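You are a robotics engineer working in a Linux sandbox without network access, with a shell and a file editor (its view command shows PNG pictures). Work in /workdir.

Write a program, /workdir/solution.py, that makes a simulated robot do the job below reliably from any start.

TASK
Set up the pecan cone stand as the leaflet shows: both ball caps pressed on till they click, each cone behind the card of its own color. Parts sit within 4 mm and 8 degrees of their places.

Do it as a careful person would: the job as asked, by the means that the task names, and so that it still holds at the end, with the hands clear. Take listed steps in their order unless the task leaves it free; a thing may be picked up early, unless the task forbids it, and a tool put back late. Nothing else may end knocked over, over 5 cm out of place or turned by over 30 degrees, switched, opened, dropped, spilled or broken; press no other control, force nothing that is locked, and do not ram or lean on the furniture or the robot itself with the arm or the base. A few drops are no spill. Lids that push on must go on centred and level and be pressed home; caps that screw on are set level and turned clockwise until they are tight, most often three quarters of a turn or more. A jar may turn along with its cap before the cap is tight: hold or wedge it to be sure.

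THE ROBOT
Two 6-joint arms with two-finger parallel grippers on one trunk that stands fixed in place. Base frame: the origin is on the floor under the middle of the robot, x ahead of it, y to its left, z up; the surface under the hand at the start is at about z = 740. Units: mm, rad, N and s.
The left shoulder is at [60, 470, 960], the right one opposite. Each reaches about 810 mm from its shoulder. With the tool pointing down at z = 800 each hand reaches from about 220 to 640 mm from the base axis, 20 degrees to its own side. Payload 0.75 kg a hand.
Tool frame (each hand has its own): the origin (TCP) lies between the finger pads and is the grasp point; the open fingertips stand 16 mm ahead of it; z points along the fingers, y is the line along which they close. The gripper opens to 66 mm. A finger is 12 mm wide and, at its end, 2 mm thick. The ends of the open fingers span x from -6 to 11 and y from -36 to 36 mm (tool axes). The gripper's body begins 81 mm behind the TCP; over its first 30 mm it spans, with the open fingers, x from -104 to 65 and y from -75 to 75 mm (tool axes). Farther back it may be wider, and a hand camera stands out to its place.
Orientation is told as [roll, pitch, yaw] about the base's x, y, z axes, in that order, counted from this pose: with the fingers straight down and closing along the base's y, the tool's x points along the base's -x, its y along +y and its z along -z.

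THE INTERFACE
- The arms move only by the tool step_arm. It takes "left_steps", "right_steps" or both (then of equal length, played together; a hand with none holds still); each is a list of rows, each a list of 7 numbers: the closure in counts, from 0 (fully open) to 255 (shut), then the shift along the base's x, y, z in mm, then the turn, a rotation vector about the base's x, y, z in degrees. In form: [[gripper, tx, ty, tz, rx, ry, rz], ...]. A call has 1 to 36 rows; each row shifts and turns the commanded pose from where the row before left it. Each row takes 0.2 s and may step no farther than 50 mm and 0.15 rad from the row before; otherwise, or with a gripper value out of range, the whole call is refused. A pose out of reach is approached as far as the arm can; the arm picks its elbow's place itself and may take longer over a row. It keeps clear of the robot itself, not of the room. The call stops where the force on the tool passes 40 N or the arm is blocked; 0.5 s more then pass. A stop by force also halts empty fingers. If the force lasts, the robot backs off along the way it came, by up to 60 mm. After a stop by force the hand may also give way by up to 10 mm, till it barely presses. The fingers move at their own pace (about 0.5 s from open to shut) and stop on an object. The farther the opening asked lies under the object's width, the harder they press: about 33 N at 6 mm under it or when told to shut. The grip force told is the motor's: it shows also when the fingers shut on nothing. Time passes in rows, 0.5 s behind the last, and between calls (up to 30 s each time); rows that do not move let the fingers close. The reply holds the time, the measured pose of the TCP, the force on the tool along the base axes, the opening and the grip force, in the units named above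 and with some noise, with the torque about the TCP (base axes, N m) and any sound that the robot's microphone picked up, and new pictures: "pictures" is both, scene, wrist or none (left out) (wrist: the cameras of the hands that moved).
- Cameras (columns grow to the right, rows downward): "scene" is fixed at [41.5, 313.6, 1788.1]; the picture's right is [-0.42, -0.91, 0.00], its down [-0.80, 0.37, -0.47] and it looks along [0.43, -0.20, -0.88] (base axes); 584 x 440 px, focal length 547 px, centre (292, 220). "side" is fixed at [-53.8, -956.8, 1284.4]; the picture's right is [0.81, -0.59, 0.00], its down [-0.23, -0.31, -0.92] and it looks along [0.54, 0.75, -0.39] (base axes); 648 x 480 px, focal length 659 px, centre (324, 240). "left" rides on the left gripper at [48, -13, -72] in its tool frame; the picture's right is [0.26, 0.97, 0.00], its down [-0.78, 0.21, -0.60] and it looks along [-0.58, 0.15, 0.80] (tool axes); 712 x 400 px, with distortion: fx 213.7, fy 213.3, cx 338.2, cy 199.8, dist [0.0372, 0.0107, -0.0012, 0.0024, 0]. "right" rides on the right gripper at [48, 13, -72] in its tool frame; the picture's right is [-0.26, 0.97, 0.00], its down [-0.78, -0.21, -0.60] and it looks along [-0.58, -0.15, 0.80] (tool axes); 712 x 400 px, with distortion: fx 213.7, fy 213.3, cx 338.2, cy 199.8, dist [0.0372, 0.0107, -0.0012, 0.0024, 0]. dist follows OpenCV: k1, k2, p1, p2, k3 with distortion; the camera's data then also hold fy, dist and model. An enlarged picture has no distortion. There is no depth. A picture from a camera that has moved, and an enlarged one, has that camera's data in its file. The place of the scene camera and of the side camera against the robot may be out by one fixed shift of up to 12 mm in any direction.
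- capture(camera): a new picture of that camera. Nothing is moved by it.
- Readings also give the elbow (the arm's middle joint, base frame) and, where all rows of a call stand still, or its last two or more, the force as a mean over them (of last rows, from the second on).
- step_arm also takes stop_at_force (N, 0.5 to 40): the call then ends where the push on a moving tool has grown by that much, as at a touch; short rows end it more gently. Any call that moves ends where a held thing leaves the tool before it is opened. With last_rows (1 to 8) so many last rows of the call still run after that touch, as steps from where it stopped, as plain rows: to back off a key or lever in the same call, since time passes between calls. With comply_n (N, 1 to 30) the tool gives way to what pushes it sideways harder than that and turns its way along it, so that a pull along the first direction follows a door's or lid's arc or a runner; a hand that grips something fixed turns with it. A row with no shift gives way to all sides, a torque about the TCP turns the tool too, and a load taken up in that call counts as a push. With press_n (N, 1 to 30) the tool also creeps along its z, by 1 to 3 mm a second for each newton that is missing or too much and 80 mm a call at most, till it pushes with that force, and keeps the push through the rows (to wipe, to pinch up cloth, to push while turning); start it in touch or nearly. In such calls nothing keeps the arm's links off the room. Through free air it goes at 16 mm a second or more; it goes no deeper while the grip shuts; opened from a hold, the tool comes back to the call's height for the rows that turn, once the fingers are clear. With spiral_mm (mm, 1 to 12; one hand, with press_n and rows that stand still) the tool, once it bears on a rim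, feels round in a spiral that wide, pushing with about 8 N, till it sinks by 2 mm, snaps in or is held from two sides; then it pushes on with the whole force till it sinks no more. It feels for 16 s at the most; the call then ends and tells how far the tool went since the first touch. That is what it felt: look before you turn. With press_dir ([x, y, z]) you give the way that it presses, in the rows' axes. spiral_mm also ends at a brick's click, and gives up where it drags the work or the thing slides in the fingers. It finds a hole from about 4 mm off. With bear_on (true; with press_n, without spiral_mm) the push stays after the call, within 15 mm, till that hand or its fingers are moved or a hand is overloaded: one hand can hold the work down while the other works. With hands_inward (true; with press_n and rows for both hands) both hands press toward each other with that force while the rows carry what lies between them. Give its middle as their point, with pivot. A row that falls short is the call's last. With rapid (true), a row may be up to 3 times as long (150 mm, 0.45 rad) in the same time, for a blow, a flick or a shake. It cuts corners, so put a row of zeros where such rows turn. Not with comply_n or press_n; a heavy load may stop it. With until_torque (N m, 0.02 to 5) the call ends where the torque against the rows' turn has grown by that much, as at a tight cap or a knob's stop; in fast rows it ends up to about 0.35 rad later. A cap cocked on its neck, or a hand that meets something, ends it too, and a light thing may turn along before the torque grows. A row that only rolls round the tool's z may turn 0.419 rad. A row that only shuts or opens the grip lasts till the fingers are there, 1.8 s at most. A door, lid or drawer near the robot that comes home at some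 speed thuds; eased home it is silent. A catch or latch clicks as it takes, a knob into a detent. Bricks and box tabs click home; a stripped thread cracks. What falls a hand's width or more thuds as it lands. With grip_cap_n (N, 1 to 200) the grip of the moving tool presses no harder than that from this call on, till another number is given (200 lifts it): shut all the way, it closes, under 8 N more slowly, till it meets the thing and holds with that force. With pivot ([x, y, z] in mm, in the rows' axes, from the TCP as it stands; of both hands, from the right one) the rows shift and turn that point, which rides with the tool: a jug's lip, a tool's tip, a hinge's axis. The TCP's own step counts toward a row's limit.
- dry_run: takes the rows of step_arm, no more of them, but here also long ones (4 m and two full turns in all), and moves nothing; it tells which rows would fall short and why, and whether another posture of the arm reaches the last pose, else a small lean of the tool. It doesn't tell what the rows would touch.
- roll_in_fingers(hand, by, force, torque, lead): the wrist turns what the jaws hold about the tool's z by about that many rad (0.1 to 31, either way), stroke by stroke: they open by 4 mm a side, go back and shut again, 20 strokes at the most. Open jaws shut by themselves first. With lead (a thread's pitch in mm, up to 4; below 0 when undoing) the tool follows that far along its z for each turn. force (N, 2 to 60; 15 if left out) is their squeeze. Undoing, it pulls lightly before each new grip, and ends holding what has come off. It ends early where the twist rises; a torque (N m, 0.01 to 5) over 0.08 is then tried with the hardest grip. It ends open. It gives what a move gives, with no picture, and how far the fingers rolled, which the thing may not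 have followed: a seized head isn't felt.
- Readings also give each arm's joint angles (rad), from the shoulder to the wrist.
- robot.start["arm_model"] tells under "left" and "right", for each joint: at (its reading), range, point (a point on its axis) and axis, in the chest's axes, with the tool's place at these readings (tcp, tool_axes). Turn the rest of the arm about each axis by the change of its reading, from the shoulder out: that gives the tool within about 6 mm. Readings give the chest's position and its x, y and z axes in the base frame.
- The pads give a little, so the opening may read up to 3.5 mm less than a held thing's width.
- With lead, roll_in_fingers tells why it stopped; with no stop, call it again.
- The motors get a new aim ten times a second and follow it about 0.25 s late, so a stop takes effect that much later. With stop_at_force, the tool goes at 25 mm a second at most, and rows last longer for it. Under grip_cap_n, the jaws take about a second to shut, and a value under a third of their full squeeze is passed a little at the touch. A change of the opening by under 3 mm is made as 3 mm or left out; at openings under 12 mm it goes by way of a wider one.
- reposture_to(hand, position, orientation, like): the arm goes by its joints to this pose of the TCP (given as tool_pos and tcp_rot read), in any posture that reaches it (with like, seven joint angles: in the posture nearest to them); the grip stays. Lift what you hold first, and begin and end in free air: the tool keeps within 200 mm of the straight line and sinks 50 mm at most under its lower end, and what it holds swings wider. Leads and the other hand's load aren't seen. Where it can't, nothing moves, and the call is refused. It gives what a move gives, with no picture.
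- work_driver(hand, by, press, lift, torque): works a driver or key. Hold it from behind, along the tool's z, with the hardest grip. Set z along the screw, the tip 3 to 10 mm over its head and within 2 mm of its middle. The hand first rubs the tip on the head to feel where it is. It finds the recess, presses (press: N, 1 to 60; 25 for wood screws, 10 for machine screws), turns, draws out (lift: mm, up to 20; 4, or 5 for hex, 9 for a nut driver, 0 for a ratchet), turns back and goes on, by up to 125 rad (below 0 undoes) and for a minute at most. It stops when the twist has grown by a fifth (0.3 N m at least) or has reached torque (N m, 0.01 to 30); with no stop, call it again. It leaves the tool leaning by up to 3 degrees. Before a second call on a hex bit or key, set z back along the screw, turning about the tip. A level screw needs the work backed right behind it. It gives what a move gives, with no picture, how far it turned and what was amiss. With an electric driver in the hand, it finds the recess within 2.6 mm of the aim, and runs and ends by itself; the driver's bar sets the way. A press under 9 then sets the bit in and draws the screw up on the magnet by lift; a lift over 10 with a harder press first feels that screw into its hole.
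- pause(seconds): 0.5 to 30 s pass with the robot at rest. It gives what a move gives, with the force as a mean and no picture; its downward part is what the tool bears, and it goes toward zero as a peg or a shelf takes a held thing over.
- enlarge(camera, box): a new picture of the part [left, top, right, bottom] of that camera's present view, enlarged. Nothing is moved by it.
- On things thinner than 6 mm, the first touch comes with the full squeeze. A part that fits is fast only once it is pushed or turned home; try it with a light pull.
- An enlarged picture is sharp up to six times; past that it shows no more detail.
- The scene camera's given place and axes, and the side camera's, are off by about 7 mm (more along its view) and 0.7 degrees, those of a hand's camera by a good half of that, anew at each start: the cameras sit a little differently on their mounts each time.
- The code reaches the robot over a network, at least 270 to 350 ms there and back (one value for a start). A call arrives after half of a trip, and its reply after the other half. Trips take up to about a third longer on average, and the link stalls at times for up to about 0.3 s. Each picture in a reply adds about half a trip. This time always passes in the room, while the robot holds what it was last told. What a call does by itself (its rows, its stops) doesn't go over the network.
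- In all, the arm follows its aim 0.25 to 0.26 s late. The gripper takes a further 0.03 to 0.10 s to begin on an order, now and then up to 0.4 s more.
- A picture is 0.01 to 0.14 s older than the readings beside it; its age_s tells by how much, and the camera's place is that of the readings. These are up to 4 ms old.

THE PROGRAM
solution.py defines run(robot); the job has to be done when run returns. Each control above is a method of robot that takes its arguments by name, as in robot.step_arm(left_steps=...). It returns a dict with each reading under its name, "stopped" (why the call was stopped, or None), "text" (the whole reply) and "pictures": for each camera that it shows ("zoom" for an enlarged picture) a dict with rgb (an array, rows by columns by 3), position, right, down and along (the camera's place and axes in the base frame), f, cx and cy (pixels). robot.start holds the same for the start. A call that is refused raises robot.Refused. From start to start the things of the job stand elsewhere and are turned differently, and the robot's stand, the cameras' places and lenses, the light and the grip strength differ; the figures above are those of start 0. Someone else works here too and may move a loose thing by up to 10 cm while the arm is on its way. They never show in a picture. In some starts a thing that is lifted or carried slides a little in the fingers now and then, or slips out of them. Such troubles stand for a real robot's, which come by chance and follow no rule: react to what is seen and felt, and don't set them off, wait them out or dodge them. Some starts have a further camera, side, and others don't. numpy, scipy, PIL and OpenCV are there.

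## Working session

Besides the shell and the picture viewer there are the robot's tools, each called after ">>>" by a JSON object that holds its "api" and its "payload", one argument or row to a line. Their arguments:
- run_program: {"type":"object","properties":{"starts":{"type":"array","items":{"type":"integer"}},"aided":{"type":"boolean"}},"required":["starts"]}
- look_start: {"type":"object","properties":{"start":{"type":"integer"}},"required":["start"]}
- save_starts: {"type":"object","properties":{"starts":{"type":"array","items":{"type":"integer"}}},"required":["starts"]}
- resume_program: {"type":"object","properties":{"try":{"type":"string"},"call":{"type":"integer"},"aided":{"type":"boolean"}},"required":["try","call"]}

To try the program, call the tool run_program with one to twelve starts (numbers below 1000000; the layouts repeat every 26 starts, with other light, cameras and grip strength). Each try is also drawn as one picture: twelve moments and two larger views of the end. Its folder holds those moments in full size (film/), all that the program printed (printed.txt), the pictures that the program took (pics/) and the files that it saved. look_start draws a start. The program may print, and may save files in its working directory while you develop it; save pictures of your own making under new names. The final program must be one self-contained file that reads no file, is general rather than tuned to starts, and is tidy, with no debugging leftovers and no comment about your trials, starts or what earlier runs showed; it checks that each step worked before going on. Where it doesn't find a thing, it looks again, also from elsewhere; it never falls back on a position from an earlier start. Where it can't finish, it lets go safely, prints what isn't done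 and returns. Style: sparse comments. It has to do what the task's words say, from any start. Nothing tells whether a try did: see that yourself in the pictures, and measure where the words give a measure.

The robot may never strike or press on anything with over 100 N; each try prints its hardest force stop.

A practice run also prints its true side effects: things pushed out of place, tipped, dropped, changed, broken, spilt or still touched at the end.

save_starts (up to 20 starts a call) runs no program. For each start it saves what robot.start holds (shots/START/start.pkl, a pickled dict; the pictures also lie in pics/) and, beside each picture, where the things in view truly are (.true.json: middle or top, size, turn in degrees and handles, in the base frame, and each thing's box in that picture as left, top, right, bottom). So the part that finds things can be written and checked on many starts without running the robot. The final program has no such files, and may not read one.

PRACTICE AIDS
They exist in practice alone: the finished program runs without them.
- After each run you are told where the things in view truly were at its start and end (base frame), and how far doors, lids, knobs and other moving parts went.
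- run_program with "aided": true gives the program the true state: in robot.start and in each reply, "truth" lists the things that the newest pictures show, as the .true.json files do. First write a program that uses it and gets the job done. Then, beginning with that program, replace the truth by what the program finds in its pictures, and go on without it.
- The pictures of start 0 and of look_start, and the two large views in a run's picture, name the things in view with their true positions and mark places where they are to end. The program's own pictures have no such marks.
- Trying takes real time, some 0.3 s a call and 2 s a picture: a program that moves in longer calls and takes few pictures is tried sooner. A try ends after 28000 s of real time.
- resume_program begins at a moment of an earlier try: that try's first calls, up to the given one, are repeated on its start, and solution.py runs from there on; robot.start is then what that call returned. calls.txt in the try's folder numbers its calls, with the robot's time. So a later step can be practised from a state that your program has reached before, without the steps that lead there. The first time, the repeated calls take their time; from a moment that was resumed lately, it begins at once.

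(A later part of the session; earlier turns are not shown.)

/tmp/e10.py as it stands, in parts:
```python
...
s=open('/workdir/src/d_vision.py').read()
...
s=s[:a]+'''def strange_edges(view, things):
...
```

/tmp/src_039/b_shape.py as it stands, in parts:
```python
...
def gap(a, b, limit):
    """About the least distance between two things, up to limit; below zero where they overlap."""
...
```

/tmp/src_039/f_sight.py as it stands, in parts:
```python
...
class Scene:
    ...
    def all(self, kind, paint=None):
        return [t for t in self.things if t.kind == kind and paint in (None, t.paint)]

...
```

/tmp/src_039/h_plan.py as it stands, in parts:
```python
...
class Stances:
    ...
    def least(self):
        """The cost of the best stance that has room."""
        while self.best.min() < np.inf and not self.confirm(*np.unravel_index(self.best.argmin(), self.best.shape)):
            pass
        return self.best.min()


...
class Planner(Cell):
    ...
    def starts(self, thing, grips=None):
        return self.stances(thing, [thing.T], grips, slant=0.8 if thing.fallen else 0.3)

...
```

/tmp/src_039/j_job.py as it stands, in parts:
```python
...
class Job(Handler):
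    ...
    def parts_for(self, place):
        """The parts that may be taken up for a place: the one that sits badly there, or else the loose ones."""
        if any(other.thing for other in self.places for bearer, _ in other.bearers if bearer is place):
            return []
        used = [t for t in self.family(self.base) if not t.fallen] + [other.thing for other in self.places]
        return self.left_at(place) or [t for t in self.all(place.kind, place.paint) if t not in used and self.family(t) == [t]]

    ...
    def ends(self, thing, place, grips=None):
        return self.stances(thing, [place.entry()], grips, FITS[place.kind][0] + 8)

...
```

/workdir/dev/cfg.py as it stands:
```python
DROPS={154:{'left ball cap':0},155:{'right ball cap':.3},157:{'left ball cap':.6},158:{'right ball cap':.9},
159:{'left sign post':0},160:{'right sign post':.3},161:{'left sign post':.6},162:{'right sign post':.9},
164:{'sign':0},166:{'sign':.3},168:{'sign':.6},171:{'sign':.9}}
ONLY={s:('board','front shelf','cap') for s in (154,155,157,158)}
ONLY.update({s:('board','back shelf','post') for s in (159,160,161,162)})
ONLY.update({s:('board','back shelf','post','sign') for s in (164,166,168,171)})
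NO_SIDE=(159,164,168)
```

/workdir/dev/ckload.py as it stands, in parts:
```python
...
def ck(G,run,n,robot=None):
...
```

```bash
cd /workdir; cat src/e_arm.py
```

```text
# ---------------------------------------------------------------- arms

UPPER, FORE, HAND, BEND = 305.94, 300.0, 199.7, 0.1974
LOW, HIGH = np.array([[-2.0, -1.5, 0.42, -2.7, 0.2, -2.98], [2.0, 1.21, 2.9, 2.7, 2.14, 2.98]])
SWEEP = np.array([550, 550, 450, 220, 220, 150])
SIDES = {"left": -1.0, "right": 1.0}
TIP, OPEN = np.array([3.5, 0.0, 16.0]), 66.0

# how far each joint trails its aim (rad): by the weights' levers, by torque (N m), by friction, which grows with the load
SAG = np.array([[0, 0, 0, 0], [-45, -35, -6.4, -0.4], [0, -32.5, -25.5, -12.8],
                [0, 0, -43.4, 5.9], [0, 0, -17.4, -2.5], [0, 0, 0, 6.8]]) / 1000
SOFTNESS = 1 / np.array([60.0, 265, 227, 56, 150, 56])
FRICTION, FRICTION_GROWTH = np.array([2.1, 2, 3.3, 1.4, 2.5, 2.3]) / 1000, np.array([0, 0.62, 0.51, 0, 0, 0])
# how far a joint goes before its friction is taken to have turned, and before it trails steadily
REVERSAL, RUN_UP = np.array([[3, 0.7, 1.5, 4, 3, 4], [9, 8, 24, 8, 12, 8]]) / 1000

# spread of what calibration finds: joint offsets, flex of shoulder and elbow, the camera's mount, height
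ERRORS = np.r_[rad([1.5, 1, 1, 3, 2, 3]), 0.01, 0.01, 4, 4, 6, rad([0.4, 0.4, 0.4]), 2]


def shoulder(side):
    return np.array([60.0, -470.0 * side, 960.0])


def chain(side, q):
    """The tool's pose, the joints' axes, a point on each, and the frames of upper arm and forearm."""
    waist = rz(side * q[0])
    upper, fore = waist @ ry(q[1] + BEND), waist @ ry(q[1] + q[2])
    rolled = fore @ rz(side * q[3])
    R = rolled @ ry(q[4]) @ rz(side * q[5])
    top = shoulder(side)
    elbow = top + upper[:, 2] * UPPER
    wrist = elbow + fore[:, 2] * FORE
    axes = np.array([side * Z, waist[:, 1], waist[:, 1], side * fore[:, 2], rolled[:, 1], side * R[:, 2]])
    points = np.array([top, top, elbow, wrist, wrist, wrist])
    return pose(R, wrist + R[:, 2] * HAND), axes, points, (pose(upper, top), pose(rolled, elbow))


def forward(side, q):
    return chain(side, q)[0]


def jacobian(side, q, pivot):
    _, axes, points, _ = chain(side, q)
    return np.vstack([np.cross(axes, pivot - points).T, axes.T])


def inverse(side, T):
    """Joint angles for one or many poses, with the elbow up and the wrist bent forward; straight if out of reach."""
    x, y, z = np.moveaxis(T[..., :3, 3] - HAND * T[..., :3, 2] - shoulder(side), -1, 0)
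    d = np.clip(np.sqrt(x * x + y * y + z * z), 100, UPPER + FORE - 0.01)
    heading, pitch = np.arctan2(y, x), np.arctan2(np.hypot(x, y), z)
    q1 = pitch - np.arccos((UPPER ** 2 + d * d - FORE ** 2) / (2 * UPPER * d)) - BEND
    pitch = pitch + np.arccos((FORE ** 2 + d * d - UPPER ** 2) / (2 * FORE * d))
    c, s, cp, sp = (f(a)[..., None] for a in (heading, pitch) for f in (np.cos, np.sin))
    ahead, across, up = c * T[..., 0, :3] + s * T[..., 1, :3], c * T[..., 1, :3] - s * T[..., 0, :3], T[..., 2, :3]
    under, along = cp * ahead - sp * up, sp * ahead + cp * up
    return np.stack([side * heading, q1, pitch - q1, side * np.arctan2(across[..., 2], under[..., 2]),
                     np.arccos(np.clip(along[..., 2], -1, 1)), side * np.arctan2(along[..., 1], -along[..., 0])], -1)


def levers(side, q):
    """For each joint, the levers (m) of weights at elbow, wrist, along the tool and beside it."""
    T, axes, points, _ = chain(side, q)
    arms = np.array([points[2] - points[1], points[3] - points[2], 200 * T[:3, 2], 200 * T[:3, 0]])
    carried = np.arange(6)[:, None] <= [1, 2, 5, 5]
    return axes @ np.cross(Z, arms).T * carried / 1000


def body(margin, blur, *solids, pitch=6.0):
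    """A thing without edges to look for, given by convex solids and the room to be kept round it."""
    shape = Shape()
    for corners in solids:
        shape.solid(corners)
    thing = Thing("body", shape=shape.bound(pitch))
    thing.margin, thing.blur = margin, blur
    return thing


def slices(*levels):
    return [(x, y, z) for xs, ys, zs in levels for x in xs for y in ys for z in zs]


def arm_bodies(side):
    """Two fingers, hand, forearm and upper arm."""
    fingers = []
    for s in (1, -1):
        tip, pad = ((-1.5, 8.5), (0, 2 * s), [16]), ((-7, 11.5), (1.5 * s, 8 * s), [0])
        neck, root = ((-21, 19), (5 * s, 22 * s), [-38]), ((-22, 26), (6 * s, 29 * s), (-52, -81))
        fingers.append(body(1.0, 1.5, slices(tip, pad, neck), slices(neck, root), pitch=3.0))
    hand = body(4.0, 3.0, slices(((-24, 24), (-75, 75), (-108, -81))), slices(((-33, 33), (-38, 38), (-215, -95))),
                slices(((36, 64), (13 * side - 13, 13 * side + 13), (-96, -66))),
                slices(((-100, -56), (-23, 23), [-92]), ((-106, -30), (-23, 23), [-112]), ((-70, -30), (-23, 23), [-138])))
    fore = body(12.0, 8.0, slices(((-25, 25), (-25, 25), (0, 190))), slices(((-28, 28), (-38, 38), (190, 325))), pitch=15.0)
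    upper = body(15.0, 10.0, slices(((-85, 30), (-40, 40), (0, 335))), pitch=25.0)
    return fingers + [hand, fore, upper]


class Trouble(Exception):
    """A step didn't go as planned; the thing at hand is then looked for and taken up anew."""


class Arm:
    """One arm. Its true pose T is its reading, put right by the calibration and by the last look."""

    def __init__(self, robot, name):
        self.robot, self.name, self.side = robot, name, SIDES[name]
        self.errors, self.bias = np.zeros(len(ERRORS)), np.zeros(6)
        self.bodies, self.ghosts = arm_bodies(self.side), arm_bodies(self.side)
        self.closure, self.snapped = 0, False
        # the thing in the fingers, its pose in the tool's frame, the kind of hold, and the opening below which it is lost
        self.held, self.grip, self.grips, self.least_width = None, None, None, 0.0
        # for each joint: what it trails beyond the model when it goes back and forth, and the way it last went
        self.trail, self.way = np.zeros((2, 6)), np.zeros(6)
        self.note(robot.start)
        self.mount = inv(forward(self.side, self.q)) @ camera_pose(robot.start["pictures"][name])
        self.aim, self.aim_known = forward(self.side, self.q), False

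    def note(self, reply):
        roll, pitch, yaw = reply[self.name + "_tcp_rot"]
        self.width, self.joints = reply[self.name + "_gripper_width"], list(reply[self.name + "_joint angles"])
        self.load = reply[self.name + "_contact_force"][2]
        self.stand_at(pose(rz(yaw) @ ry(pitch) @ rx(roll) @ DOWN, reply[self.name + "_tool_pos"]))

    def stand_at(self, reading):
        self.q = inverse(self.side, reading)
        self.update()

    def update(self):
        self.T = self.place(self.bodies, self.q, self.width)
        if self.held:
            self.held.T = self.T @ self.grip

    def flexed(self, q, errors):
        q = q + errors[:6]
        q[1:3] += errors[6:8] * (levers(self.side, q)[1:3, :2].sum(1) - [0.4, 0.25]) / 0.25
        return q

    def place(self, bodies, q, width):
        """Puts the bodies where the arm is at these readings; gives the tool's pose."""
        T, _, _, (upper, fore) = chain(self.side, self.flexed(q, self.errors))
        T = twist(self.bias + np.r_[0, 0, self.errors[14], 0, 0, 0], T[:3, 3]) @ T
        for thing, frame in zip(bodies, (T @ at(y=width / 2), T @ at(y=-width / 2), T, fore, upper)):
            thing.T = frame
        return T

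    def camera_on(self, T, errors):
        return T @ twist(errors[8:14], self.mount[:3, 3]) @ self.mount

    def camera_at(self, q, errors):
        return self.camera_on(at(z=errors[14]) @ forward(self.side, self.flexed(q, errors)), errors)

    def solve(self, T):
        """The readings at which the tool is truly at T, or None."""
        q = inverse(self.side, twist(-self.bias - np.r_[0, 0, self.errors[14], 0, 0, 0], T[:3, 3]) @ T)
        if q[2] < BEND + 0.05:
            return None
        q -= self.errors[:6]
        q -= self.flexed(q, self.errors) - q - self.errors[:6]
        return q if (q > LOW).all() and (q < HIGH).all() else None

    def aim_for(self, q, force=np.zeros(3)):
        torque = jacobian(self.side, q, forward(self.side, q)[:3, 3])[:3].T @ force / 1000
        sag = (levers(self.side, q) * SAG).sum(1) + SOFTNESS * torque
        back, forth = self.trail
        return q + sag + self.way * (FRICTION + FRICTION_GROWTH * abs(sag)) + back + (forth - back) * (1 + self.way) / 2

    def play(self, aims):
        """Sends joint aims as rows of the tool's pose."""
        for first in range(0, len(aims), 36):
            rows = []
            for q in aims[first:first + 36]:
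                T = forward(self.side, q)
                step = np.r_[T[:3, 3] - self.aim[:3, 3], deg(rotvec(T[:3, :3] @ self.aim[:3, :3].T))]
                step /= max(1, norm(step[:3]) / 49, norm(step[3:]) / 8.5)
                rows.append([self.closure, *step.tolist()])
                self.aim = pose(rot(rad(step[3:])) @ self.aim[:3, :3], self.aim[:3, 3] + step[:3])
            self.send(rows)

    def send(self, rows, **options):
        self.heed(self.robot.step_arm(**{self.name + "_steps": rows}, **options))

    def heed(self, reply):
        self.note(reply)
        self.snapped |= bool(re.search("heard:.*(snap|click)", reply["text"]))
        if reply["stopped"]:
            self.aim, self.aim_known = forward(self.side, self.q), False
            if "left the tool" in reply["stopped"]:
                self.least_width = np.inf
        if self.has_dropped:
            raise Trouble(f"the {self.held} slipped out of the {self.name} hand")
        if reply["stopped"]:
            raise Trouble(f"the {self.name} arm was stopped")

    @property
    def has_dropped(self):
        return self.held is not None and self.width < self.least_width

    def reset_aim(self):
        """Tells the robot outright where to aim, since the sum of many rows drifts; in free air only."""
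        if not self.aim_known:
            self.way[:] = 0
        aim = self.aim if self.aim_known else forward(self.side, self.aim_for(self.q))
        angles = Rotation.from_matrix(aim[:3, :3] @ DOWN).as_euler("xyz").tolist()
        with suppress(self.robot.Refused):
            reply = self.robot.reposture_to(hand=self.name, position=aim[:3, 3].tolist(), orientation=angles, like=self.joints)
            self.aim, self.aim_known = aim, True
            self.heed(reply)

    def follow(self, path, learn=0.0):
        """Runs through joint readings, and learns that share of what the joints still lack at the end."""
        aims, before = [], self.q
        for q in path:
            self.way = np.clip(self.way + (q - before) / REVERSAL, -1, 1)
            aims.append(self.aim_for(q))
            before = q
        self.play(aims + aims[-1:])
        shares = learn * (0.65 + 0.35 * np.outer([-1, 1], self.way))
        self.trail = np.clip(self.trail + shares * (path[-1] - self.q), -0.012, 0.012)

    def sweep(self, route, speed=38.0):
        """Goes through joint readings, by straight lines in the joints' space."""
        path = []
        for a, b in zip(route, route[1:]):
            rows = max(norm((b - a) * SWEEP), 315 * norm(b - a)) / speed
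            if rows > 0.05:
                path += [a + (b - a) * t for t in eased(rows)]
        self.follow(path or route[-1:])

    def straight(self, A, B, speed):
        """Joint readings along the line from A to B at speed mm a row, or None beyond the reach."""
        xi = untwist(B @ inv(A), A[:3, 3])
        path = [self.solve(between(A, B, t)) for t in eased(max(norm(xi[:3]), 300 * norm(xi[3:])) / speed)]
        if any(q is None for q in path) or abs(np.diff([path[0]] + path, axis=0)).max() > 1:
            return None
        return path

    def move(self, *poses, speed=15.0):
        paths = [self.straight(A, B, speed) for A, B in zip((self.T,) + poses, poses)]
        if None in paths:
            raise Trouble(f"out of the {self.name} arm's reach")
        self.follow(sum(paths, []))

    def descend(self, T, onward, learn):
        """Comes down to T in free air. Each joint takes a run-up, so that its friction is as on the way onward."""
        goals = [self.solve(goal) for goal in (raised(self.T, 5), raised(T, 11), T, raised(T, -onward))]
        if any(q is None for q in goals):
            raise Trouble(f"out of the {self.name} arm's reach")
        up, top, q, end = goals
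        way = np.where(end - q > -0.2 * REVERSAL, 1, -1)
        top = q - way * np.maximum(way * (q - top), RUN_UP)
        there = [up + (top - up) * t for t in eased(norm((top - up) * SWEEP) / 14 + 0.01)]
        self.follow([up] + there + [top + (q - top) * t for t in (0, 0, 0.3, 0.6, 0.85, 1)], learn)

    def push(self, *forces):
        """Bears down where the tool stands, with one force (N) after the other."""
        self.way = np.sign(np.linalg.solve(jacobian(self.side, self.q, self.T[:3, 3]), -np.eye(6)[2])) * [0, 1, 1, 0, 0, 0]
        self.play([self.aim_for(self.q, -force * Z) for force in forces])

    def hold(self, thing, grip):
        """Takes it that the thing sits in the fingers at grip, but may have slid along the pads."""
        self.held, self.grip, tool = thing, grip, inv(grip)
        thing.sit(self, grip, spread((1.0, 0.4, 1.0), (0.7, 1.5, 0.5), tool[:3, :3]), apply(tool, TIP))
        self.update()

    def miss(self, T, points):
        """How far points that ride with the tool are from where they would be with the tool at T."""
        return apply(T, points) - apply(self.T, points)

    def set_fingers(self, width, force=200):
        self.closure = int(np.clip(round((OPEN - width) / 0.2588), 0, 255))
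        self.send([[self.closure, 0, 0, 0, 0, 0, 0]] * (3 if force > 100 else 7), grip_cap_n=force)


def eased(rows):
    """Shares of a way of so many full rows, with a gentle start and end."""
    n = int(np.ceil(rows)) + (2 if rows > 1 else 0)
    steps = np.minimum(np.minimum(np.arange(n) + 1, n - np.arange(n) - 0.3) / 2.2, 1) if n > 1 else np.ones(1)
    return np.cumsum(steps) / steps.sum()
```

```bash
cd /workdir; sed -n 1,175p src/d_vision.py; grep -n "^def \|^class " src/a_geom.py src/d_vision.py
```

```text
# ---------------------------------------------------------------- vision

BINS = 16


def tone(rgb):
    """Brightness and two hues, on scales that don't depend on the light."""
    L = np.log(rgb + 25)
    return np.stack([L.mean(-1), 1.6 * (L[..., 0] - L[..., 1]), 1.6 * (L[..., 2] - L[..., 1])], -1)


def edge_distances(img):
    """For each direction of brightening, then for either sense, the distance to such an edge in half pixels."""
    F = cv2.GaussianBlur(tone(img), (0, 0), 0.8)
    F = F - 0.7 * cv2.GaussianBlur(F, (0, 0), 4)
    gx, gy = (cv2.Sobel(F, cv2.CV_32F, *d, scale=1 / 8) for d in ((1, 0), (0, 1)))
    a = 0.5 * np.arctan2(2 * (gx * gy).sum(-1), (gx * gx - gy * gy).sum(-1))
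    g = gx * np.cos(a)[..., None] + gy * np.sin(a)[..., None]
    a = a + np.pi * (g[..., 0] < 0)
    size = norm(g, axis=-1)
    low = max(0.008, 2.2 * np.median(size))
    dx, dy = (np.clip(size * f(a) * 10000, -3e4, 3e4).astype(np.int16) for f in (np.cos, np.sin))
    found = cv2.Canny(dx, dy, low * 10000, low * 16000, L2gradient=True) > 0
    rows, cols = np.nonzero(found)
    a = a[found]
    maps = np.empty((BINS + BINS // 2,) + found.shape, np.uint8)
    for k in range(BINS):
        mask = np.ones(found.shape, np.uint8)
        hit = abs(wrap(a - k * 2 * np.pi / BINS)) < rad(21)
        mask[rows[hit], cols[hit]] = 0
        maps[k] = np.minimum(2 * cv2.distanceTransform(mask, cv2.DIST_L2, 3) + 0.5, 255)
    maps[BINS:] = np.minimum(maps[:BINS // 2], maps[BINS // 2:BINS])
    return maps


class Lens:
    """A camera without distortion at the pose T; screens are what stands in its way."""

    def __init__(self, T, f, c, w, h, screens=()):
        self.T, self.f, self.c, self.w, self.h, self.screens = T, f, np.array(c, float), w, h, list(screens)

    @property
    def eye(self):
        return self.T[:3, 3]

    def project(self, P):
        Q = (P - self.eye) @ self.T[:3, :3]
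        depth = np.maximum(Q[..., 2:], 1e-3)
        return self.c + self.f * Q[..., :2] / depth, depth[..., 0]

    def inside(self, uv, margin=3):
        return (uv > margin).all(-1) & (uv < np.array([self.w, self.h]) - 1 - margin).all(-1)

    def slopes(self, P):
        """How the pixels of points move as the points do."""
        Q = (P - self.eye) @ self.T[:3, :3]
        R = self.T[:3, :3].T
        return (R[None, :2] - (Q[:, :2] / Q[:, 2:])[:, :, None] * R[2]) * (self.f / Q[:, 2])[:, None, None]


class View(Lens):
    """An enlarged picture of a camera; to save memory, what is derived from it is kept for the latest views only."""

    def __init__(self, picture, camera=None):
        self.rgb, self.camera = np.asarray(picture["rgb"]), camera
        super().__init__(camera_pose(picture), float(picture["f"]), (picture["cx"] - 0.5, picture["cy"] - 0.5),
                         *self.rgb.shape[1::-1])
        self.grain = float(np.median(norm(np.diff(tone(self.smooth[::5]), axis=1), axis=-1)))
        self.doubt = 2.0, 0.3

    @property
    @lru_cache(5)
    def smooth(self):
        return cv2.GaussianBlur(self.rgb.astype(np.float32), (0, 0), 0.7)

    @property
    @lru_cache(3)
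    def distances(self):
        """The distances to edges, and last those to the rim of what is red."""
        red = self.paints["red"].astype(np.uint8)
        rim = cv2.distanceTransform(red, cv2.DIST_L2, 3) + cv2.distanceTransform(1 - red, cv2.DIST_L2, 3)
        return np.vstack([edge_distances(self.smooth), [(2 * np.minimum(rim, 128) - 1).astype(np.uint8)]])

    @property
    @lru_cache(6)
    def paints(self):
        r, g, b = np.moveaxis(np.log(self.smooth + 12), -1, 0)
        light = np.percentile(g[::4, ::4], 75)
        red = r - g - 0.8 * (g - b)
        return {"red": red > np.median(red[::4, ::4]) + 0.33, "green": (g - r > 0.1) & (g - b > 0.2),
                "blue": (b - r > 0.15) & (b > g), "dark": g < light - 0.5,
                "white": (r - b < 0.42) & (abs(r - g) < 0.25) & (g > light - 0.6)}

    def pixels(self, P):
        """Rows and columns of points, and which of them lie in the picture."""
        uv = self.project(P)[0] + 0.5
        u, v = np.clip(uv[..., 0], 0, self.w - 1), np.clip(uv[..., 1], 0, self.h - 1)
        return v.astype(np.int32), u.astype(np.int32), (u == uv[..., 0]) & (v == uv[..., 1])

    def gauge(self):
        """A function that tells how near points lie to edges of the given directions, from 0 to 1."""
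        distances = self.distances

        def closeness(P, bins, width):
            v, u, shown = self.pixels(P)
            near = (1 / (1 + (np.arange(256) / (2 * width)) ** 2)).astype(np.float32)
            return np.where(shown, near[distances[bins, v, u]], 0.25)

        return closeness

    def covered(self, things=()):
        mask = np.zeros((self.h, self.w), np.uint8)
        for thing in self.screens + list(things):
            for corners in thing.shape.corners:
                uv, depth = self.project(apply(thing.T, corners))
                if depth.min() > 3:
                    cv2.fillConvexPoly(mask, cv2.convexHull(uv.astype(np.int32)), 1)
        return mask > 0


def camera_pose(picture):
    return squared_up(pose(np.column_stack([picture[k] for k in ("right", "down", "along")]), picture["position"]))


def in_sight(eye, P, things):
    clear = np.ones(len(P), bool)
    for thing in things:
        back = inv(thing.T)
        clear &= ~hides(thing.shape, apply(back, eye), apply(back, P), thing.blur)
    return clear


class Trace:
    """The edge points of some things that a view should show; with others None, wherever they fall."""

    def __init__(self, view, things, others=(), pitch=5.0, most=400):
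        rows = [np.zeros((0, 11))]
        screens = list(things) if others is None else list({id(t): t for t in (*things, *others, *view.screens)}.values())
        for i, thing in enumerate(things):
            eye = apply(inv(thing.T), view.eye)
            E = thing.shape.seen_from(eye)
            P = apply(thing.T, E[:, :3])
            uv, depth = view.project(P)
            ahead = view.project(P + E[:, 3:6] @ thing.T[:3, :3].T * E[:, 9:10])[0]
            ok = (view.inside(uv) | (others is None)) & (depth > 15)
            walked = np.cumsum(np.minimum(norm(ahead - uv, axis=1), pitch) * ok) // pitch
            ok &= np.diff(walked, prepend=0) > 0
            E, P = E[ok], P[ok]
            if len(E):
                ok = ~hides(thing.shape, eye, E[:, :3], -0.4) & (P[:, 2] > TABLE - 3)
                ok &= in_sight(view.eye, P, [t for t in screens if t is not thing])
                rows.append(np.c_[E[ok, :9], E[ok, 10], np.full(ok.sum(), i)])
        rows = np.vstack(rows)
        if len(rows) > most:
            rows = rows[np.linspace(0, len(rows) - 1, most).astype(int)]
        self.view, self.things, self.rows = view, list(things), rows
        self.signed, self.owner = rows[:, 9] > 0, rows[:, 10].astype(int)
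        self.red = np.array([t.kind == "cap" for t in things], bool)[self.owner]
        self.update()

    def __len__(self):
        return len(self.rows)

    def update(self):
        T = np.array([t.T for t in self.things])[self.owner]
        turn = lambda v: np.einsum("nij,nj->ni", T[:, :3, :3], v)
        self.P = turn(self.rows[:, :3]) + T[:, :3, 3]
        self.uv, self.depth = self.view.project(self.P)
        self.J = self.view.slopes(self.P)
        self.along = unit(np.einsum("nij,nj->ni", self.J, turn(self.rows[:, 3:6])))
        self.across = self.along[:, ::-1] * [1, -1]
        into = np.einsum("nij,nj->ni", self.J, turn(self.rows[:, 6:9]))
        self.across *= np.where((into * self.across).sum(1) < 0, -1, 1)[:, None]
src/a_geom.py:21:def rx(a):
src/a_geom.py:26:def ry(a):
src/a_geom.py:31:def rz(a):
src/a_geom.py:36:def rot(v):
src/a_geom.py:40:def rotvec(R):
src/a_geom.py:44:def pose(R=None, p=(0, 0, 0)):
src/a_geom.py:52:def at(x=0.0, y=0.0, z=0.0, yaw=0.0):
src/a_geom.py:56:def raised(T, height):
src/a_geom.py:60:def backed(T, distance):
src/a_geom.py:64:def inv(T):
src/a_geom.py:68:def squared_up(T):
src/a_geom.py:73:def apply(T, P):
src/a_geom.py:77:def unit(v):
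src/a_geom.py:81:def wrap(a):
src/a_geom.py:85:def yaw_of(T):
src/a_geom.py:89:def tilt_of(T):
src/a_geom.py:93:def twist(xi, pivot):
src/a_geom.py:99:def untwist(M, pivot):
src/a_geom.py:103:def between(A, B, t):
src/a_geom.py:108:def turn_onto(a, b):
src/d_vision.py:8:def tone(rgb):
src/d_vision.py:14:def edge_distances(img):
src/d_vision.py:38:class Lens:
src/d_vision.py:63:class View(Lens):
src/d_vision.py:123:def camera_pose(picture):
src/d_vision.py:127:def in_sight(eye, P, things):
src/d_vision.py:135:class Trace:
src/d_vision.py:221:def support(traces, thing=None):
src/d_vision.py:228:def spread(shift, turn, R=None):
src/d_vision.py:234:def sliding(shift, turn):
src/d_vision.py:238:class Freedom:
src/d_vision.py:261:class Swell:
src/d_vision.py:277:def refine(traces, freedoms, reaches=(4, 3, 2, 2)):
src/d_vision.py:304:def search(traces, freedom, tries=900, scale=1):
src/d_vision.py:347:def put(group, T):
src/d_vision.py:354:def within(trace, thing):
src/d_vision.py:362:def paint_share(traces, thing):
src/d_vision.py:369:def quality(traces, thing):
src/d_vision.py:376:def likely_places(view, group, rest, period, centre, size, others):
src/d_vision.py:414:def rate(views, group, T, others):
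src/d_vision.py:433:def share_shown(views, group, others):
src/d_vision.py:439:def overlaps(a, b):
src/d_vision.py:444:def upside_down(views, thing):
src/d_vision.py:454:def levels(thing, centre, size, others):
src/d_vision.py:460:def detect(views, group, centre, size, others):
src/d_vision.py:483:def strange_edges(view, things):
src/d_vision.py:499:def strange_lines(views, things, centre):
src/d_vision.py:527:def poses_along(shape, line):
src/d_vision.py:539:def edge_fit(view, shape, poses):
src/d_vision.py:551:def detect_askew(views, group, others):
```

```bash
cd /workdir; sed -n 345,567p src/d_vision.py; sed -n 105,112p src/a_geom.py; cat dev/replay.py | head -60; cat dev/ckload.py
```

```text
def put(group, T):
    """Moves things together, so that the first comes to T."""
    M = T @ inv(group[0].T)
    for thing in group:
        thing.T = squared_up(M @ thing.T)


def within(trace, thing):
    """Rows and columns of the pixels just within the traced edges of a thing."""
    inset = np.maximum(0.2 * thing.shape.box_half.min() * trace.view.f / trace.depth, 2.5)[:, None]
    own = (trace.owner == trace.things.index(thing)) & ((trace.rows[:, 2] < CONE_RIM - 0.1) | (thing.kind != "cone"))
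    u, v = (trace.uv + inset * trace.across + 0.5)[own].astype(int).T
    return np.clip(v, 0, trace.view.h - 1), np.clip(u, 0, trace.view.w - 1)


def paint_share(traces, thing):
    """How much of what lies just within the thing's edges has its colour."""
    shares = [t.view.paints[thing.paint][within(t, thing)] for t in traces if len(t) and thing in t.things]
    shares = np.concatenate(shares + [np.zeros(0)])
    return float((shares.sum() + 1) / (len(shares) + 2))


def quality(traces, thing):
    """How sure it is, from 0 to 1, that the thing and those traced with it lie where they are put."""
    if thing.paint in (None, "white") or thing.kind == "card":
        return support(traces)
    return support(traces) * min(1, paint_share(traces, thing) / 0.55)


def likely_places(view, group, rest, period, centre, size, others):
    """Poses on the table at which the edges of a group of things might lie, the likeliest first."""
    root = group[0]
    step = 3 if root.shape.radius < 80 else 6
    grid = np.mgrid[-size[0]:size[0] + 1:step, -size[1]:size[1] + 1:step].transpose(1, 2, 0) + centre[:2]
    covered = view.covered([t for t in others if not (root.fallen and t.kind in FLOORS)])
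    height = TABLE + apply(rest, root.shape.middle)[2]
    v, u, shown = view.pixels(np.dstack([grid, np.full(grid.shape[:2], height)]))
    if root.paint:
        shown &= cv2.blur((view.paints[root.paint] & ~covered).astype(np.float32), (5, 5))[v, u] > 0.3
    if not shown.any():
        return []
    centre = grid[shown].mean(0)
    rows, cols = (np.flatnonzero(shown.any(axis)) for axis in (1, 0))
    grid, shown = (a[rows[0]:rows[-1] + 1, cols[0]:cols[-1] + 1] for a in (grid, shown))
    width = 0.7 * step * view.f / norm(np.r_[centre, TABLE] - view.eye)
    near = (255 / (1 + (np.arange(256) / (2 * width)) ** 2)).astype(np.uint8)[view.distances]
    near[:, covered] = 64
    K = np.array([[view.f, 0, view.c[0]], [0, view.f, view.c[1]], [0, 0, 1]]) @ view.T[:3, :3].T
    onto_grid = step * K[:, [1, 0, 2]]
    yaws = rad(np.arange(0, period, 5))
    fits = np.zeros((len(yaws),) + shown.shape, np.float32)
    for fit, yaw in zip(fits, yaws):
        put(group, at(*centre, TABLE, yaw) @ rest)
        trace = Trace(view, group, None, pitch=3, most=70)
        for P, k in zip(trace.P + np.r_[grid[0, 0] - centre, 0] - view.eye, trace.bins()):
            onto_grid[:, 2] = K @ P
            fit += cv2.warpPerspective(near[k], onto_grid, shown.shape[::-1],
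                                       flags=cv2.WARP_INVERSE_MAP | cv2.INTER_NEAREST, borderValue=64)
        fit *= shown / (255 * max(len(trace), 1))
    places = []
    while len(places) < 7 and fits.max() > 0.36:
        i, *cell = np.unravel_index(fits.argmax(), fits.shape)
        places.append(at(*grid[tuple(cell)], TABLE, yaws[i]) @ rest)
        fits[(abs(wrap(yaws - yaws[i])) < 0.4)[:, None, None] & (norm(grid - grid[tuple(cell)], axis=2) < 18)] = 0
    return places


def rate(views, group, T, others):
    """Fits a group of things to the views, starting from the pose T; gives how sure that is, and the pose."""
    put(group, T)
    root, before = group[0], [view.T for view in views]
    freedoms = [Freedom(group, spread(4, 4) if root.fallen else sliding(5, 4), root.middle)]
    if root.fallen:
        search([Trace(view, group, others) for view in views], freedoms[0], 450)
    for view in views:
        ray = turn_onto(Z, unit(root.middle - view.eye))
        freedoms.append(Freedom([view], spread((0.7, 0.7, view.doubt[0]), view.doubt[1], ray), root.middle))
    for reaches in ((6, 4, 3), (3, 2)):
        traces = [Trace(view, group, others, most=150) for view in views]
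        refine(traces, freedoms, reaches)
    sure = quality(traces, root) * min(1, 0.45 + share_shown(views, group, others))
    for view, T in zip(views, before):
        view.T = T
    return sure, root.T


def share_shown(views, group, others):
    """How much of a group of things the best of the views shows."""
    count = lambda view, screens: len(Trace(view, group, screens, most=9999))
    return max(count(view, others) / max(count(view, None), 20) for view in views)


def overlaps(a, b):
    cores = (apply(inv(other.T) @ one.T, 0.6 * one.shape.wires + 0.4 * one.shape.middle) for one, other in ((a, b), (b, a)))
    return any(depth_in(other.shape, core).max() > 1 for other, core in zip((b, a), cores))


def upside_down(views, thing):
    """Whether the print on a card or sign that lies flat runs the other way than its pose has it."""
    view = max(views, key=lambda view: len(Trace(view, [thing], most=9999)))
    x, z = np.mgrid[BLANKS[thing.kind]].reshape(2, -1)
    patch = np.c_[x, 0 * x + thing.shape.box_half[1], z]
    mirrored = thing.shape.middle + (patch - thing.shape.middle) * [-1, 1, -1]
    here, there = (tone(view.smooth[view.pixels(apply(thing.T, P))[:2]])[:, 0].std() for P in (patch, mirrored))
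    return here > there


def levels(thing, centre, size, others):
    """The heights over the table at which a thing may lie in an area."""
    near = [t for t in others if t.kind in FLOORS and norm((t.middle - centre)[:2]) < norm(size) + 60]
    return sorted({0, *(round(t.T[2, 3] - TABLE + FLOORS[t.kind]) for t in near * thing.fallen)})


def detect(views, group, centre, size, others):
    """The best fit of a group of things that rests somewhere in an area of the table: how sure it is, and the pose."""
    root, before, centre = group[0], group[0].T, np.array(centre, float)
    places = ((view, T) for view in views[:1 if root.fallen else None] for level in levels(root, centre, size, others)
              for rest, period in RESTS[root.kind][:None if root.fallen else 1]
              for T in likely_places(view, group, raised(rest, level), period, centre, size, others))
    best, apart = (0.0, before), lambda: not any(overlaps(root, other) for other in others)
    for berth in root.berths * root.fallen:
        sure, T = rate(views, group, berth, others)
        if sure > best[0] and all(norm(other.middle - root.middle) > 8 for other in others if other.kind == root.kind):
            best = sure, T
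    for view, T in places:
        if best[0] > 0.88:
            break
        sure, T = rate([view], group, T, others)
        if sure > max(0.55, best[0] - 0.05) and apart():
            sure, T = rate(views, group, T, others)
            if sure > best[0] and apart():
                best = sure, T
    put(group, before)
    return best


def strange_edges(view, things):
    """For each long, clear, straight edge in a view that the things don't account for: the rays to both ends."""
    known = cv2.dilate(view.covered([t for t in things if t.kind == "leaflet"]).astype(np.uint8), np.ones((15, 15)))
    u, v = Trace(view, things, pitch=2, most=9999).uv.astype(int).T
    known[v, u] = 1
    known = cv2.dilate(known, np.ones((7, 7)))
    found = cv2.createLineSegmentDetector().detect(view.rgb.mean(2).astype(np.uint8))[0]
    ends = np.reshape(() if found is None else found, (-1, 2, 2))
    ends = ends[norm(ends[:, 0] - ends[:, 1], axis=1) > 28]
    points, across = np.linspace(ends[:, 0], ends[:, 1], 15), unit(ends[:, 1] - ends[:, 0])[:, ::-1] * [1, -1]
    u, v = np.clip(points + np.multiply.outer([0, 1.5, -1.5], across)[:, None] + 0.5, 0, [view.w - 1, view.h - 1]).astype(int).T
    contrast = np.median(norm(np.diff(tone(view.smooth[v, u])[:, :, 1:], axis=2), axis=3), (1, 2))
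    ends = ends[(known[v, u].mean((1, 2)) < 0.4) & (contrast > 0.12)]
    return unit(np.dstack([ends - view.c, np.full((len(ends), 2), view.f)]) @ view.T[:3, :3].T)


def strange_lines(views, things, centre):
    """The ends of straight edges in the air round centre on which several views agree, the best attested first."""
    rays = [strange_edges(view, things) for view in views]
    owner = np.repeat(np.arange(len(views)), [len(some) for some in rays])
    eyes, rays = np.array([view.eye for view in views])[owner], np.vstack(rays)
    planes, spans = unit(np.cross(rays[:, 0], rays[:, 1])), rays[:, 1] - rays[:, 0]
    i, k = np.nonzero((abs(planes @ planes.T) < 0.98) & (norm(eyes[:, None] - eyes, axis=2) > 40))
    depths = (planes[k] * (eyes[k] - eyes[i])).sum(1)[:, None] / (np.einsum("nej,nj->ne", rays[i], planes[k]) + 1e-9)
    lines = eyes[i, None] + depths[..., None] * rays[i]
    heights, lengths = lines[..., 2] - TABLE, norm(lines[:, 1] - lines[:, 0], axis=1)
    near = norm(lines.mean(1)[:, :2] - centre[:2], axis=1) < 250
    lines = lines[near & (heights.min(1) > -3) & (abs(heights.max(1) - 125) < 118) & (abs(lengths - 140) < 115)]
    for thing in things:
        lines = lines[depth_in(thing.shape, apply(inv(thing.T), lines.reshape(-1, 3))).reshape(-1, 2).min(1) < -3]
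    votes = []
    for ends in lines:
        toward = ends - eyes[:, None]
        along = np.einsum("nej,nj->ne", unit(toward) - rays[:, :1], unit(spans))
        shared = np.ptp(np.clip(along, 0, norm(spans, axis=1)[:, None]), axis=1) * norm(toward[:, 0], axis=1)
        agreed = np.bincount(owner, shared * (abs(np.einsum("nej,nj->ne", toward, planes)).max(1) < 1.8))
        votes.append(np.sort(np.sqrt(agreed))[:-1].sum())
    lines, best = lines[np.argsort(votes)[::-1]], []
    while len(lines) and len(best) < 12:
        best.append(lines[0])
        lines = lines[norm(np.cross(lines - lines[0, 0], unit(lines[0, 1] - lines[0, 0])), axis=2).max(1) > 4]
    return best


def poses_along(shape, line):
    """The poses in which one of the shape's edges runs through a line."""
    onto = pose(turn_onto(Z, unit(line[1] - line[0])), line[0])
    rolls = onto @ np.array([at(yaw=roll) for roll in rad(np.arange(0, 360, 9))])
    poses = [np.zeros((0, 4, 4))]
    for a, b in shape.lines + [(b, a) for a, b in shape.lines]:
        back = inv(pose(turn_onto(Z, unit(b - a)), a))
        poses += [rolls @ at(z=-slid) @ back for slid in np.arange(-5, norm(b - a) - norm(line[1] - line[0]) + 8, 5)]
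    poses = np.vstack(poses)
    return poses[(poses[:, 2, :3] @ np.vstack(shape.corners).T).min(1) + poses[:, 2, 3] > TABLE - 6]


def edge_fit(view, shape, poses):
    """For many poses of a shape, how much of it lies on edges of the view, less what chance would give."""
    E = shape.edges[::len(shape.edges) // 60]
    R, p = poses[:, :3, :3], poses[:, None, :3, 3]
    rays = (view.eye - p) @ R - E[:, :3]
    facing = np.maximum((rays * E[:, 6:9]).sum(2), (rays * E[:, 9:12]).sum(2)) > 0
    P, Q = (points @ R.transpose(0, 2, 1) + p for points in (E[:, :3], E[:, :3] + E[:, 3:6]))
    du, dv = np.moveaxis(view.project(Q)[0] - view.project(P)[0], 2, 0)
    bins = BINS + np.round(np.arctan2(-du, dv) * BINS / (2 * np.pi)).astype(int) % (BINS // 2)
    return ((view.gauge()(P, bins, 3.0) - 0.25) * facing * np.minimum(np.hypot(du, dv), 1)).sum(1)


def detect_askew(views, group, others):
    """Like detect, for a flat thing that has fallen and leans on something; it takes views from several places."""
    root, before, places = group[0], group[0].T, []
    for line in strange_lines(views, others, root.middle):
        poses = poses_along(root.shape, line)
        showing = [view for view in views if view.inside(view.project(line)[0]).any()]
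        if len(poses) and showing:
            batches = np.array_split(poses, len(poses) // 1000 + 1)
            fits = sum(np.hstack([edge_fit(view, root.shape, some) for some in batches]) for view in showing)
            places += [(fits[k], poses[k], showing) for k in np.argsort(-fits)[:2]]
    best = 0.0, before
    for _, T, showing in sorted(places, key=lambda place: -place[0])[:6]:
        sure, T = rate(showing, group, T, others)
        if sure > best[0] and not any(overlaps(root, other) for other in others if other.kind in (root.kind, "leaflet")):
            best = sure, T
    put(group, before)
    return best
    return pose(R, A[:3, 3] + t * (B[:3, 3] - A[:3, 3]))


def turn_onto(a, b):
    axis = np.cross(a, b)
    return rot(unit(axis) * np.arctan2(norm(axis), a @ b))
"""replays a logged run with the code that made it, and stores the state before each fit: replay.py run [srcdir]"""
import sys,os,glob,pickle,io; sys.path.insert(0,'/workdir/dev')
import numpy as np, hooks
from logr import load,pic
run_=sys.argv[1]; srcdir=sys.argv[2] if len(sys.argv)>2 else '/workdir/src'
G={'__name__':'<solution>'}; exec(compile(''.join(open(f).read() for f in sorted(glob.glob(srcdir+'/[a-z]_*.py'))),'src','exec'),G)
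L=load(f'/workdir/runs/{run_}/log.pkl')
class Replay:
    class Refused(Exception): pass
    def __init__(s): s.n=0; s.start=s.full(0)
    def full(s,i):
        r=dict(L[i][2]); r['pictures']={c:dict(pic(p),index=i) for c,p in r['pictures'].items()}; return r
    def __getattr__(s,name):
        def call(**kw):
            if s.n+1>=len(L): raise SystemExit('end')
            n,k,r=L[s.n+1]
            if n!=name:
                if name=='reposture_to': raise s.Refused()
                raise SystemExit(f'diverged at {s.n+1}: {name} vs {n}')
            s.n+=1; return s.full(s.n)
        return call
robot=Replay(); hooks.Ctx.G=G; hooks.Ctx.log=robot
out=f'/workdir/runs/{run_}/fits'; os.makedirs(out,exist_ok=True)
vi=G['View'].__init__
def vi2(s,p,camera=None): vi(s,p,camera); s.index=p.get('index')
G['View'].__init__=vi2
def dump(name,job,views,extra):
    for l in job.lenses.values():
        for a in ('rgb','smooth','distances','paints'): l.__dict__.pop(a,None)
    with open(f'{out}/{name}.pkl','wb') as f: hooks.P(f).dump((job,[(v.index,v.camera,v.T,v.screens,v.doubt) for v in views],extra))
cnt=[0]; fit=G['Scene'].fit; review=G['Scene'].review
def fit2(s,views,focus,*a):
    cnt[0]+=1; dump(f'f{cnt[0]:03d}',s,views,focus); return fit(s,views,focus,*a)
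def review2(s,views,sought=None):
    dump(f'r{robot.n:04d}',s,views,sought); return review(s,views,sought)
G['Scene'].fit=fit2; G['Scene'].review=review2
import re as _re
_m=_re.search(r'TEST DROP',open(f'/workdir/runs/{run_}/dev.txt').read())
if _m:
    cfg={}; exec(open(sys.argv[3] if len(sys.argv)>3 else '/workdir/dev/cfg.py').read(),cfg); import drops; drops.install(G,cfg,int(run_.split('start')[1]),lambda *a:None)
G['run'](robot); print(run_,'done',robot.n,cnt[0])
import sys; sys.path.insert(0,'/workdir/dev')
import hooks,numpy as np
np.set_printoptions(precision=2,suppress=True,linewidth=200)
def ck(G,run,n,robot=None):
    class L: pass
    hooks.Ctx.G=G; hooks.Ctx.log=robot or L()
    import pickle
    class U(hooks.U):
        def find_class(s,m,name): return G[name] if m.startswith('<') else super().find_class(m,name)
    with open(f'/workdir/runs/{run}/ck/{n}.pkl','rb') as f: job=U(f).load()
    job.__dict__.setdefault('setbacks',[])
    return job
```

```bash
cd /workdir; export OMP_NUM_THREADS=1; cp dev/cfg.py /tmp/cfg_039.py; (timeout 1500 python3 dev/replay.py 039_start166 /tmp/src_039 /tmp/cfg_039.py > /tmp/rep166.txt 2>&1 &) ; cat dev/lib.py; cat > /tmp/p159.py <<'E'
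from lib import *
from ckload import ck
job=ck(globals(),'039_start159',418)
post=[t for t in job.all('post') if t.on is None or t.fallen][0]
print(post.T.round(2),post.fallen,post.rest,post.on, job.edge)
for c in job.all('cap'): print(c.middle, gap(c,post,50), [s.least() for s in job.starts(c)])
print([s.least() for s in job.starts(post)])
place=[p for p in job.places if p.name=='right sign post'][0]
print(job.parts_for(place), [s.least() for s in job.ends(post,place)])
E
cd dev; python3 /tmp/p159.py 2>&1 | tail -20 || true; PYTHONPATH=/workdir/dev python3 /tmp/p159.py 2>&1 | tail
```

```text
import glob,os
_src=''.join(open(f).read() for f in sorted(glob.glob('/workdir/src/[a-z]_*.py')))
os.makedirs('/tmp/libsrc',exist_ok=True); _p=f'/tmp/libsrc/s{os.getpid()}.py'; open(_p,'w').write(_src)
exec(compile(_src,_p,'exec'))
np.set_printoptions(precision=2,suppress=True,linewidth=200)
def upgrade(job):
    for t in job.things+[t for g in job.lost for t in g]:
        for k,v in Thing('cap').__dict__.items(): t.__dict__.setdefault(k,v)
Traceback (most recent call last):
  File "/tmp/p159.py", line 1, in <module>
    from lib import *
ModuleNotFoundError: No module named 'lib'
Traceback (most recent call last):
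  File "/tmp/p159.py", line 1, in <module>
    from lib import *
  File "/workdir/dev/lib.py", line 4, in <module>
    exec(compile(_src,_p,'exec'))
    ~~~~^^^^^^^^^^^^^^^^^^^^^^^^^
  File "/tmp/libsrc/s17495.py", line 7, in <module>
    import cv2
ModuleNotFoundError: No module named 'cv2'
```

```bash
cd /workdir; export OMP_NUM_THREADS=1 PYTHONPATH=$PYTHONPATH:/workdir/dev; python3 /tmp/p159.py 2>&1 | tail -12
```

```text
[[  -0.01   -0.99   -0.1   818.45]
 [   0.09   -0.11    0.99 -259.63]
 [  -1.      0.      0.09  763.03]
 [   0.      0.      0.      1.  ]] True 1 None 237.0
[ 297.49 -222.83  751.25] 50 [np.float64(inf), np.float64(0.0001220072866551927)]
[ 328.19 -168.76  751.25] 50 [np.float64(0.5678597590103971), np.float64(0.0)]
[np.float64(inf), np.float64(inf)]
[<lib.Thing object at 0x7f50d3c9e7b0>] [np.float64(0.0822467033424113), np.float64(0.18277440072593776)]
```

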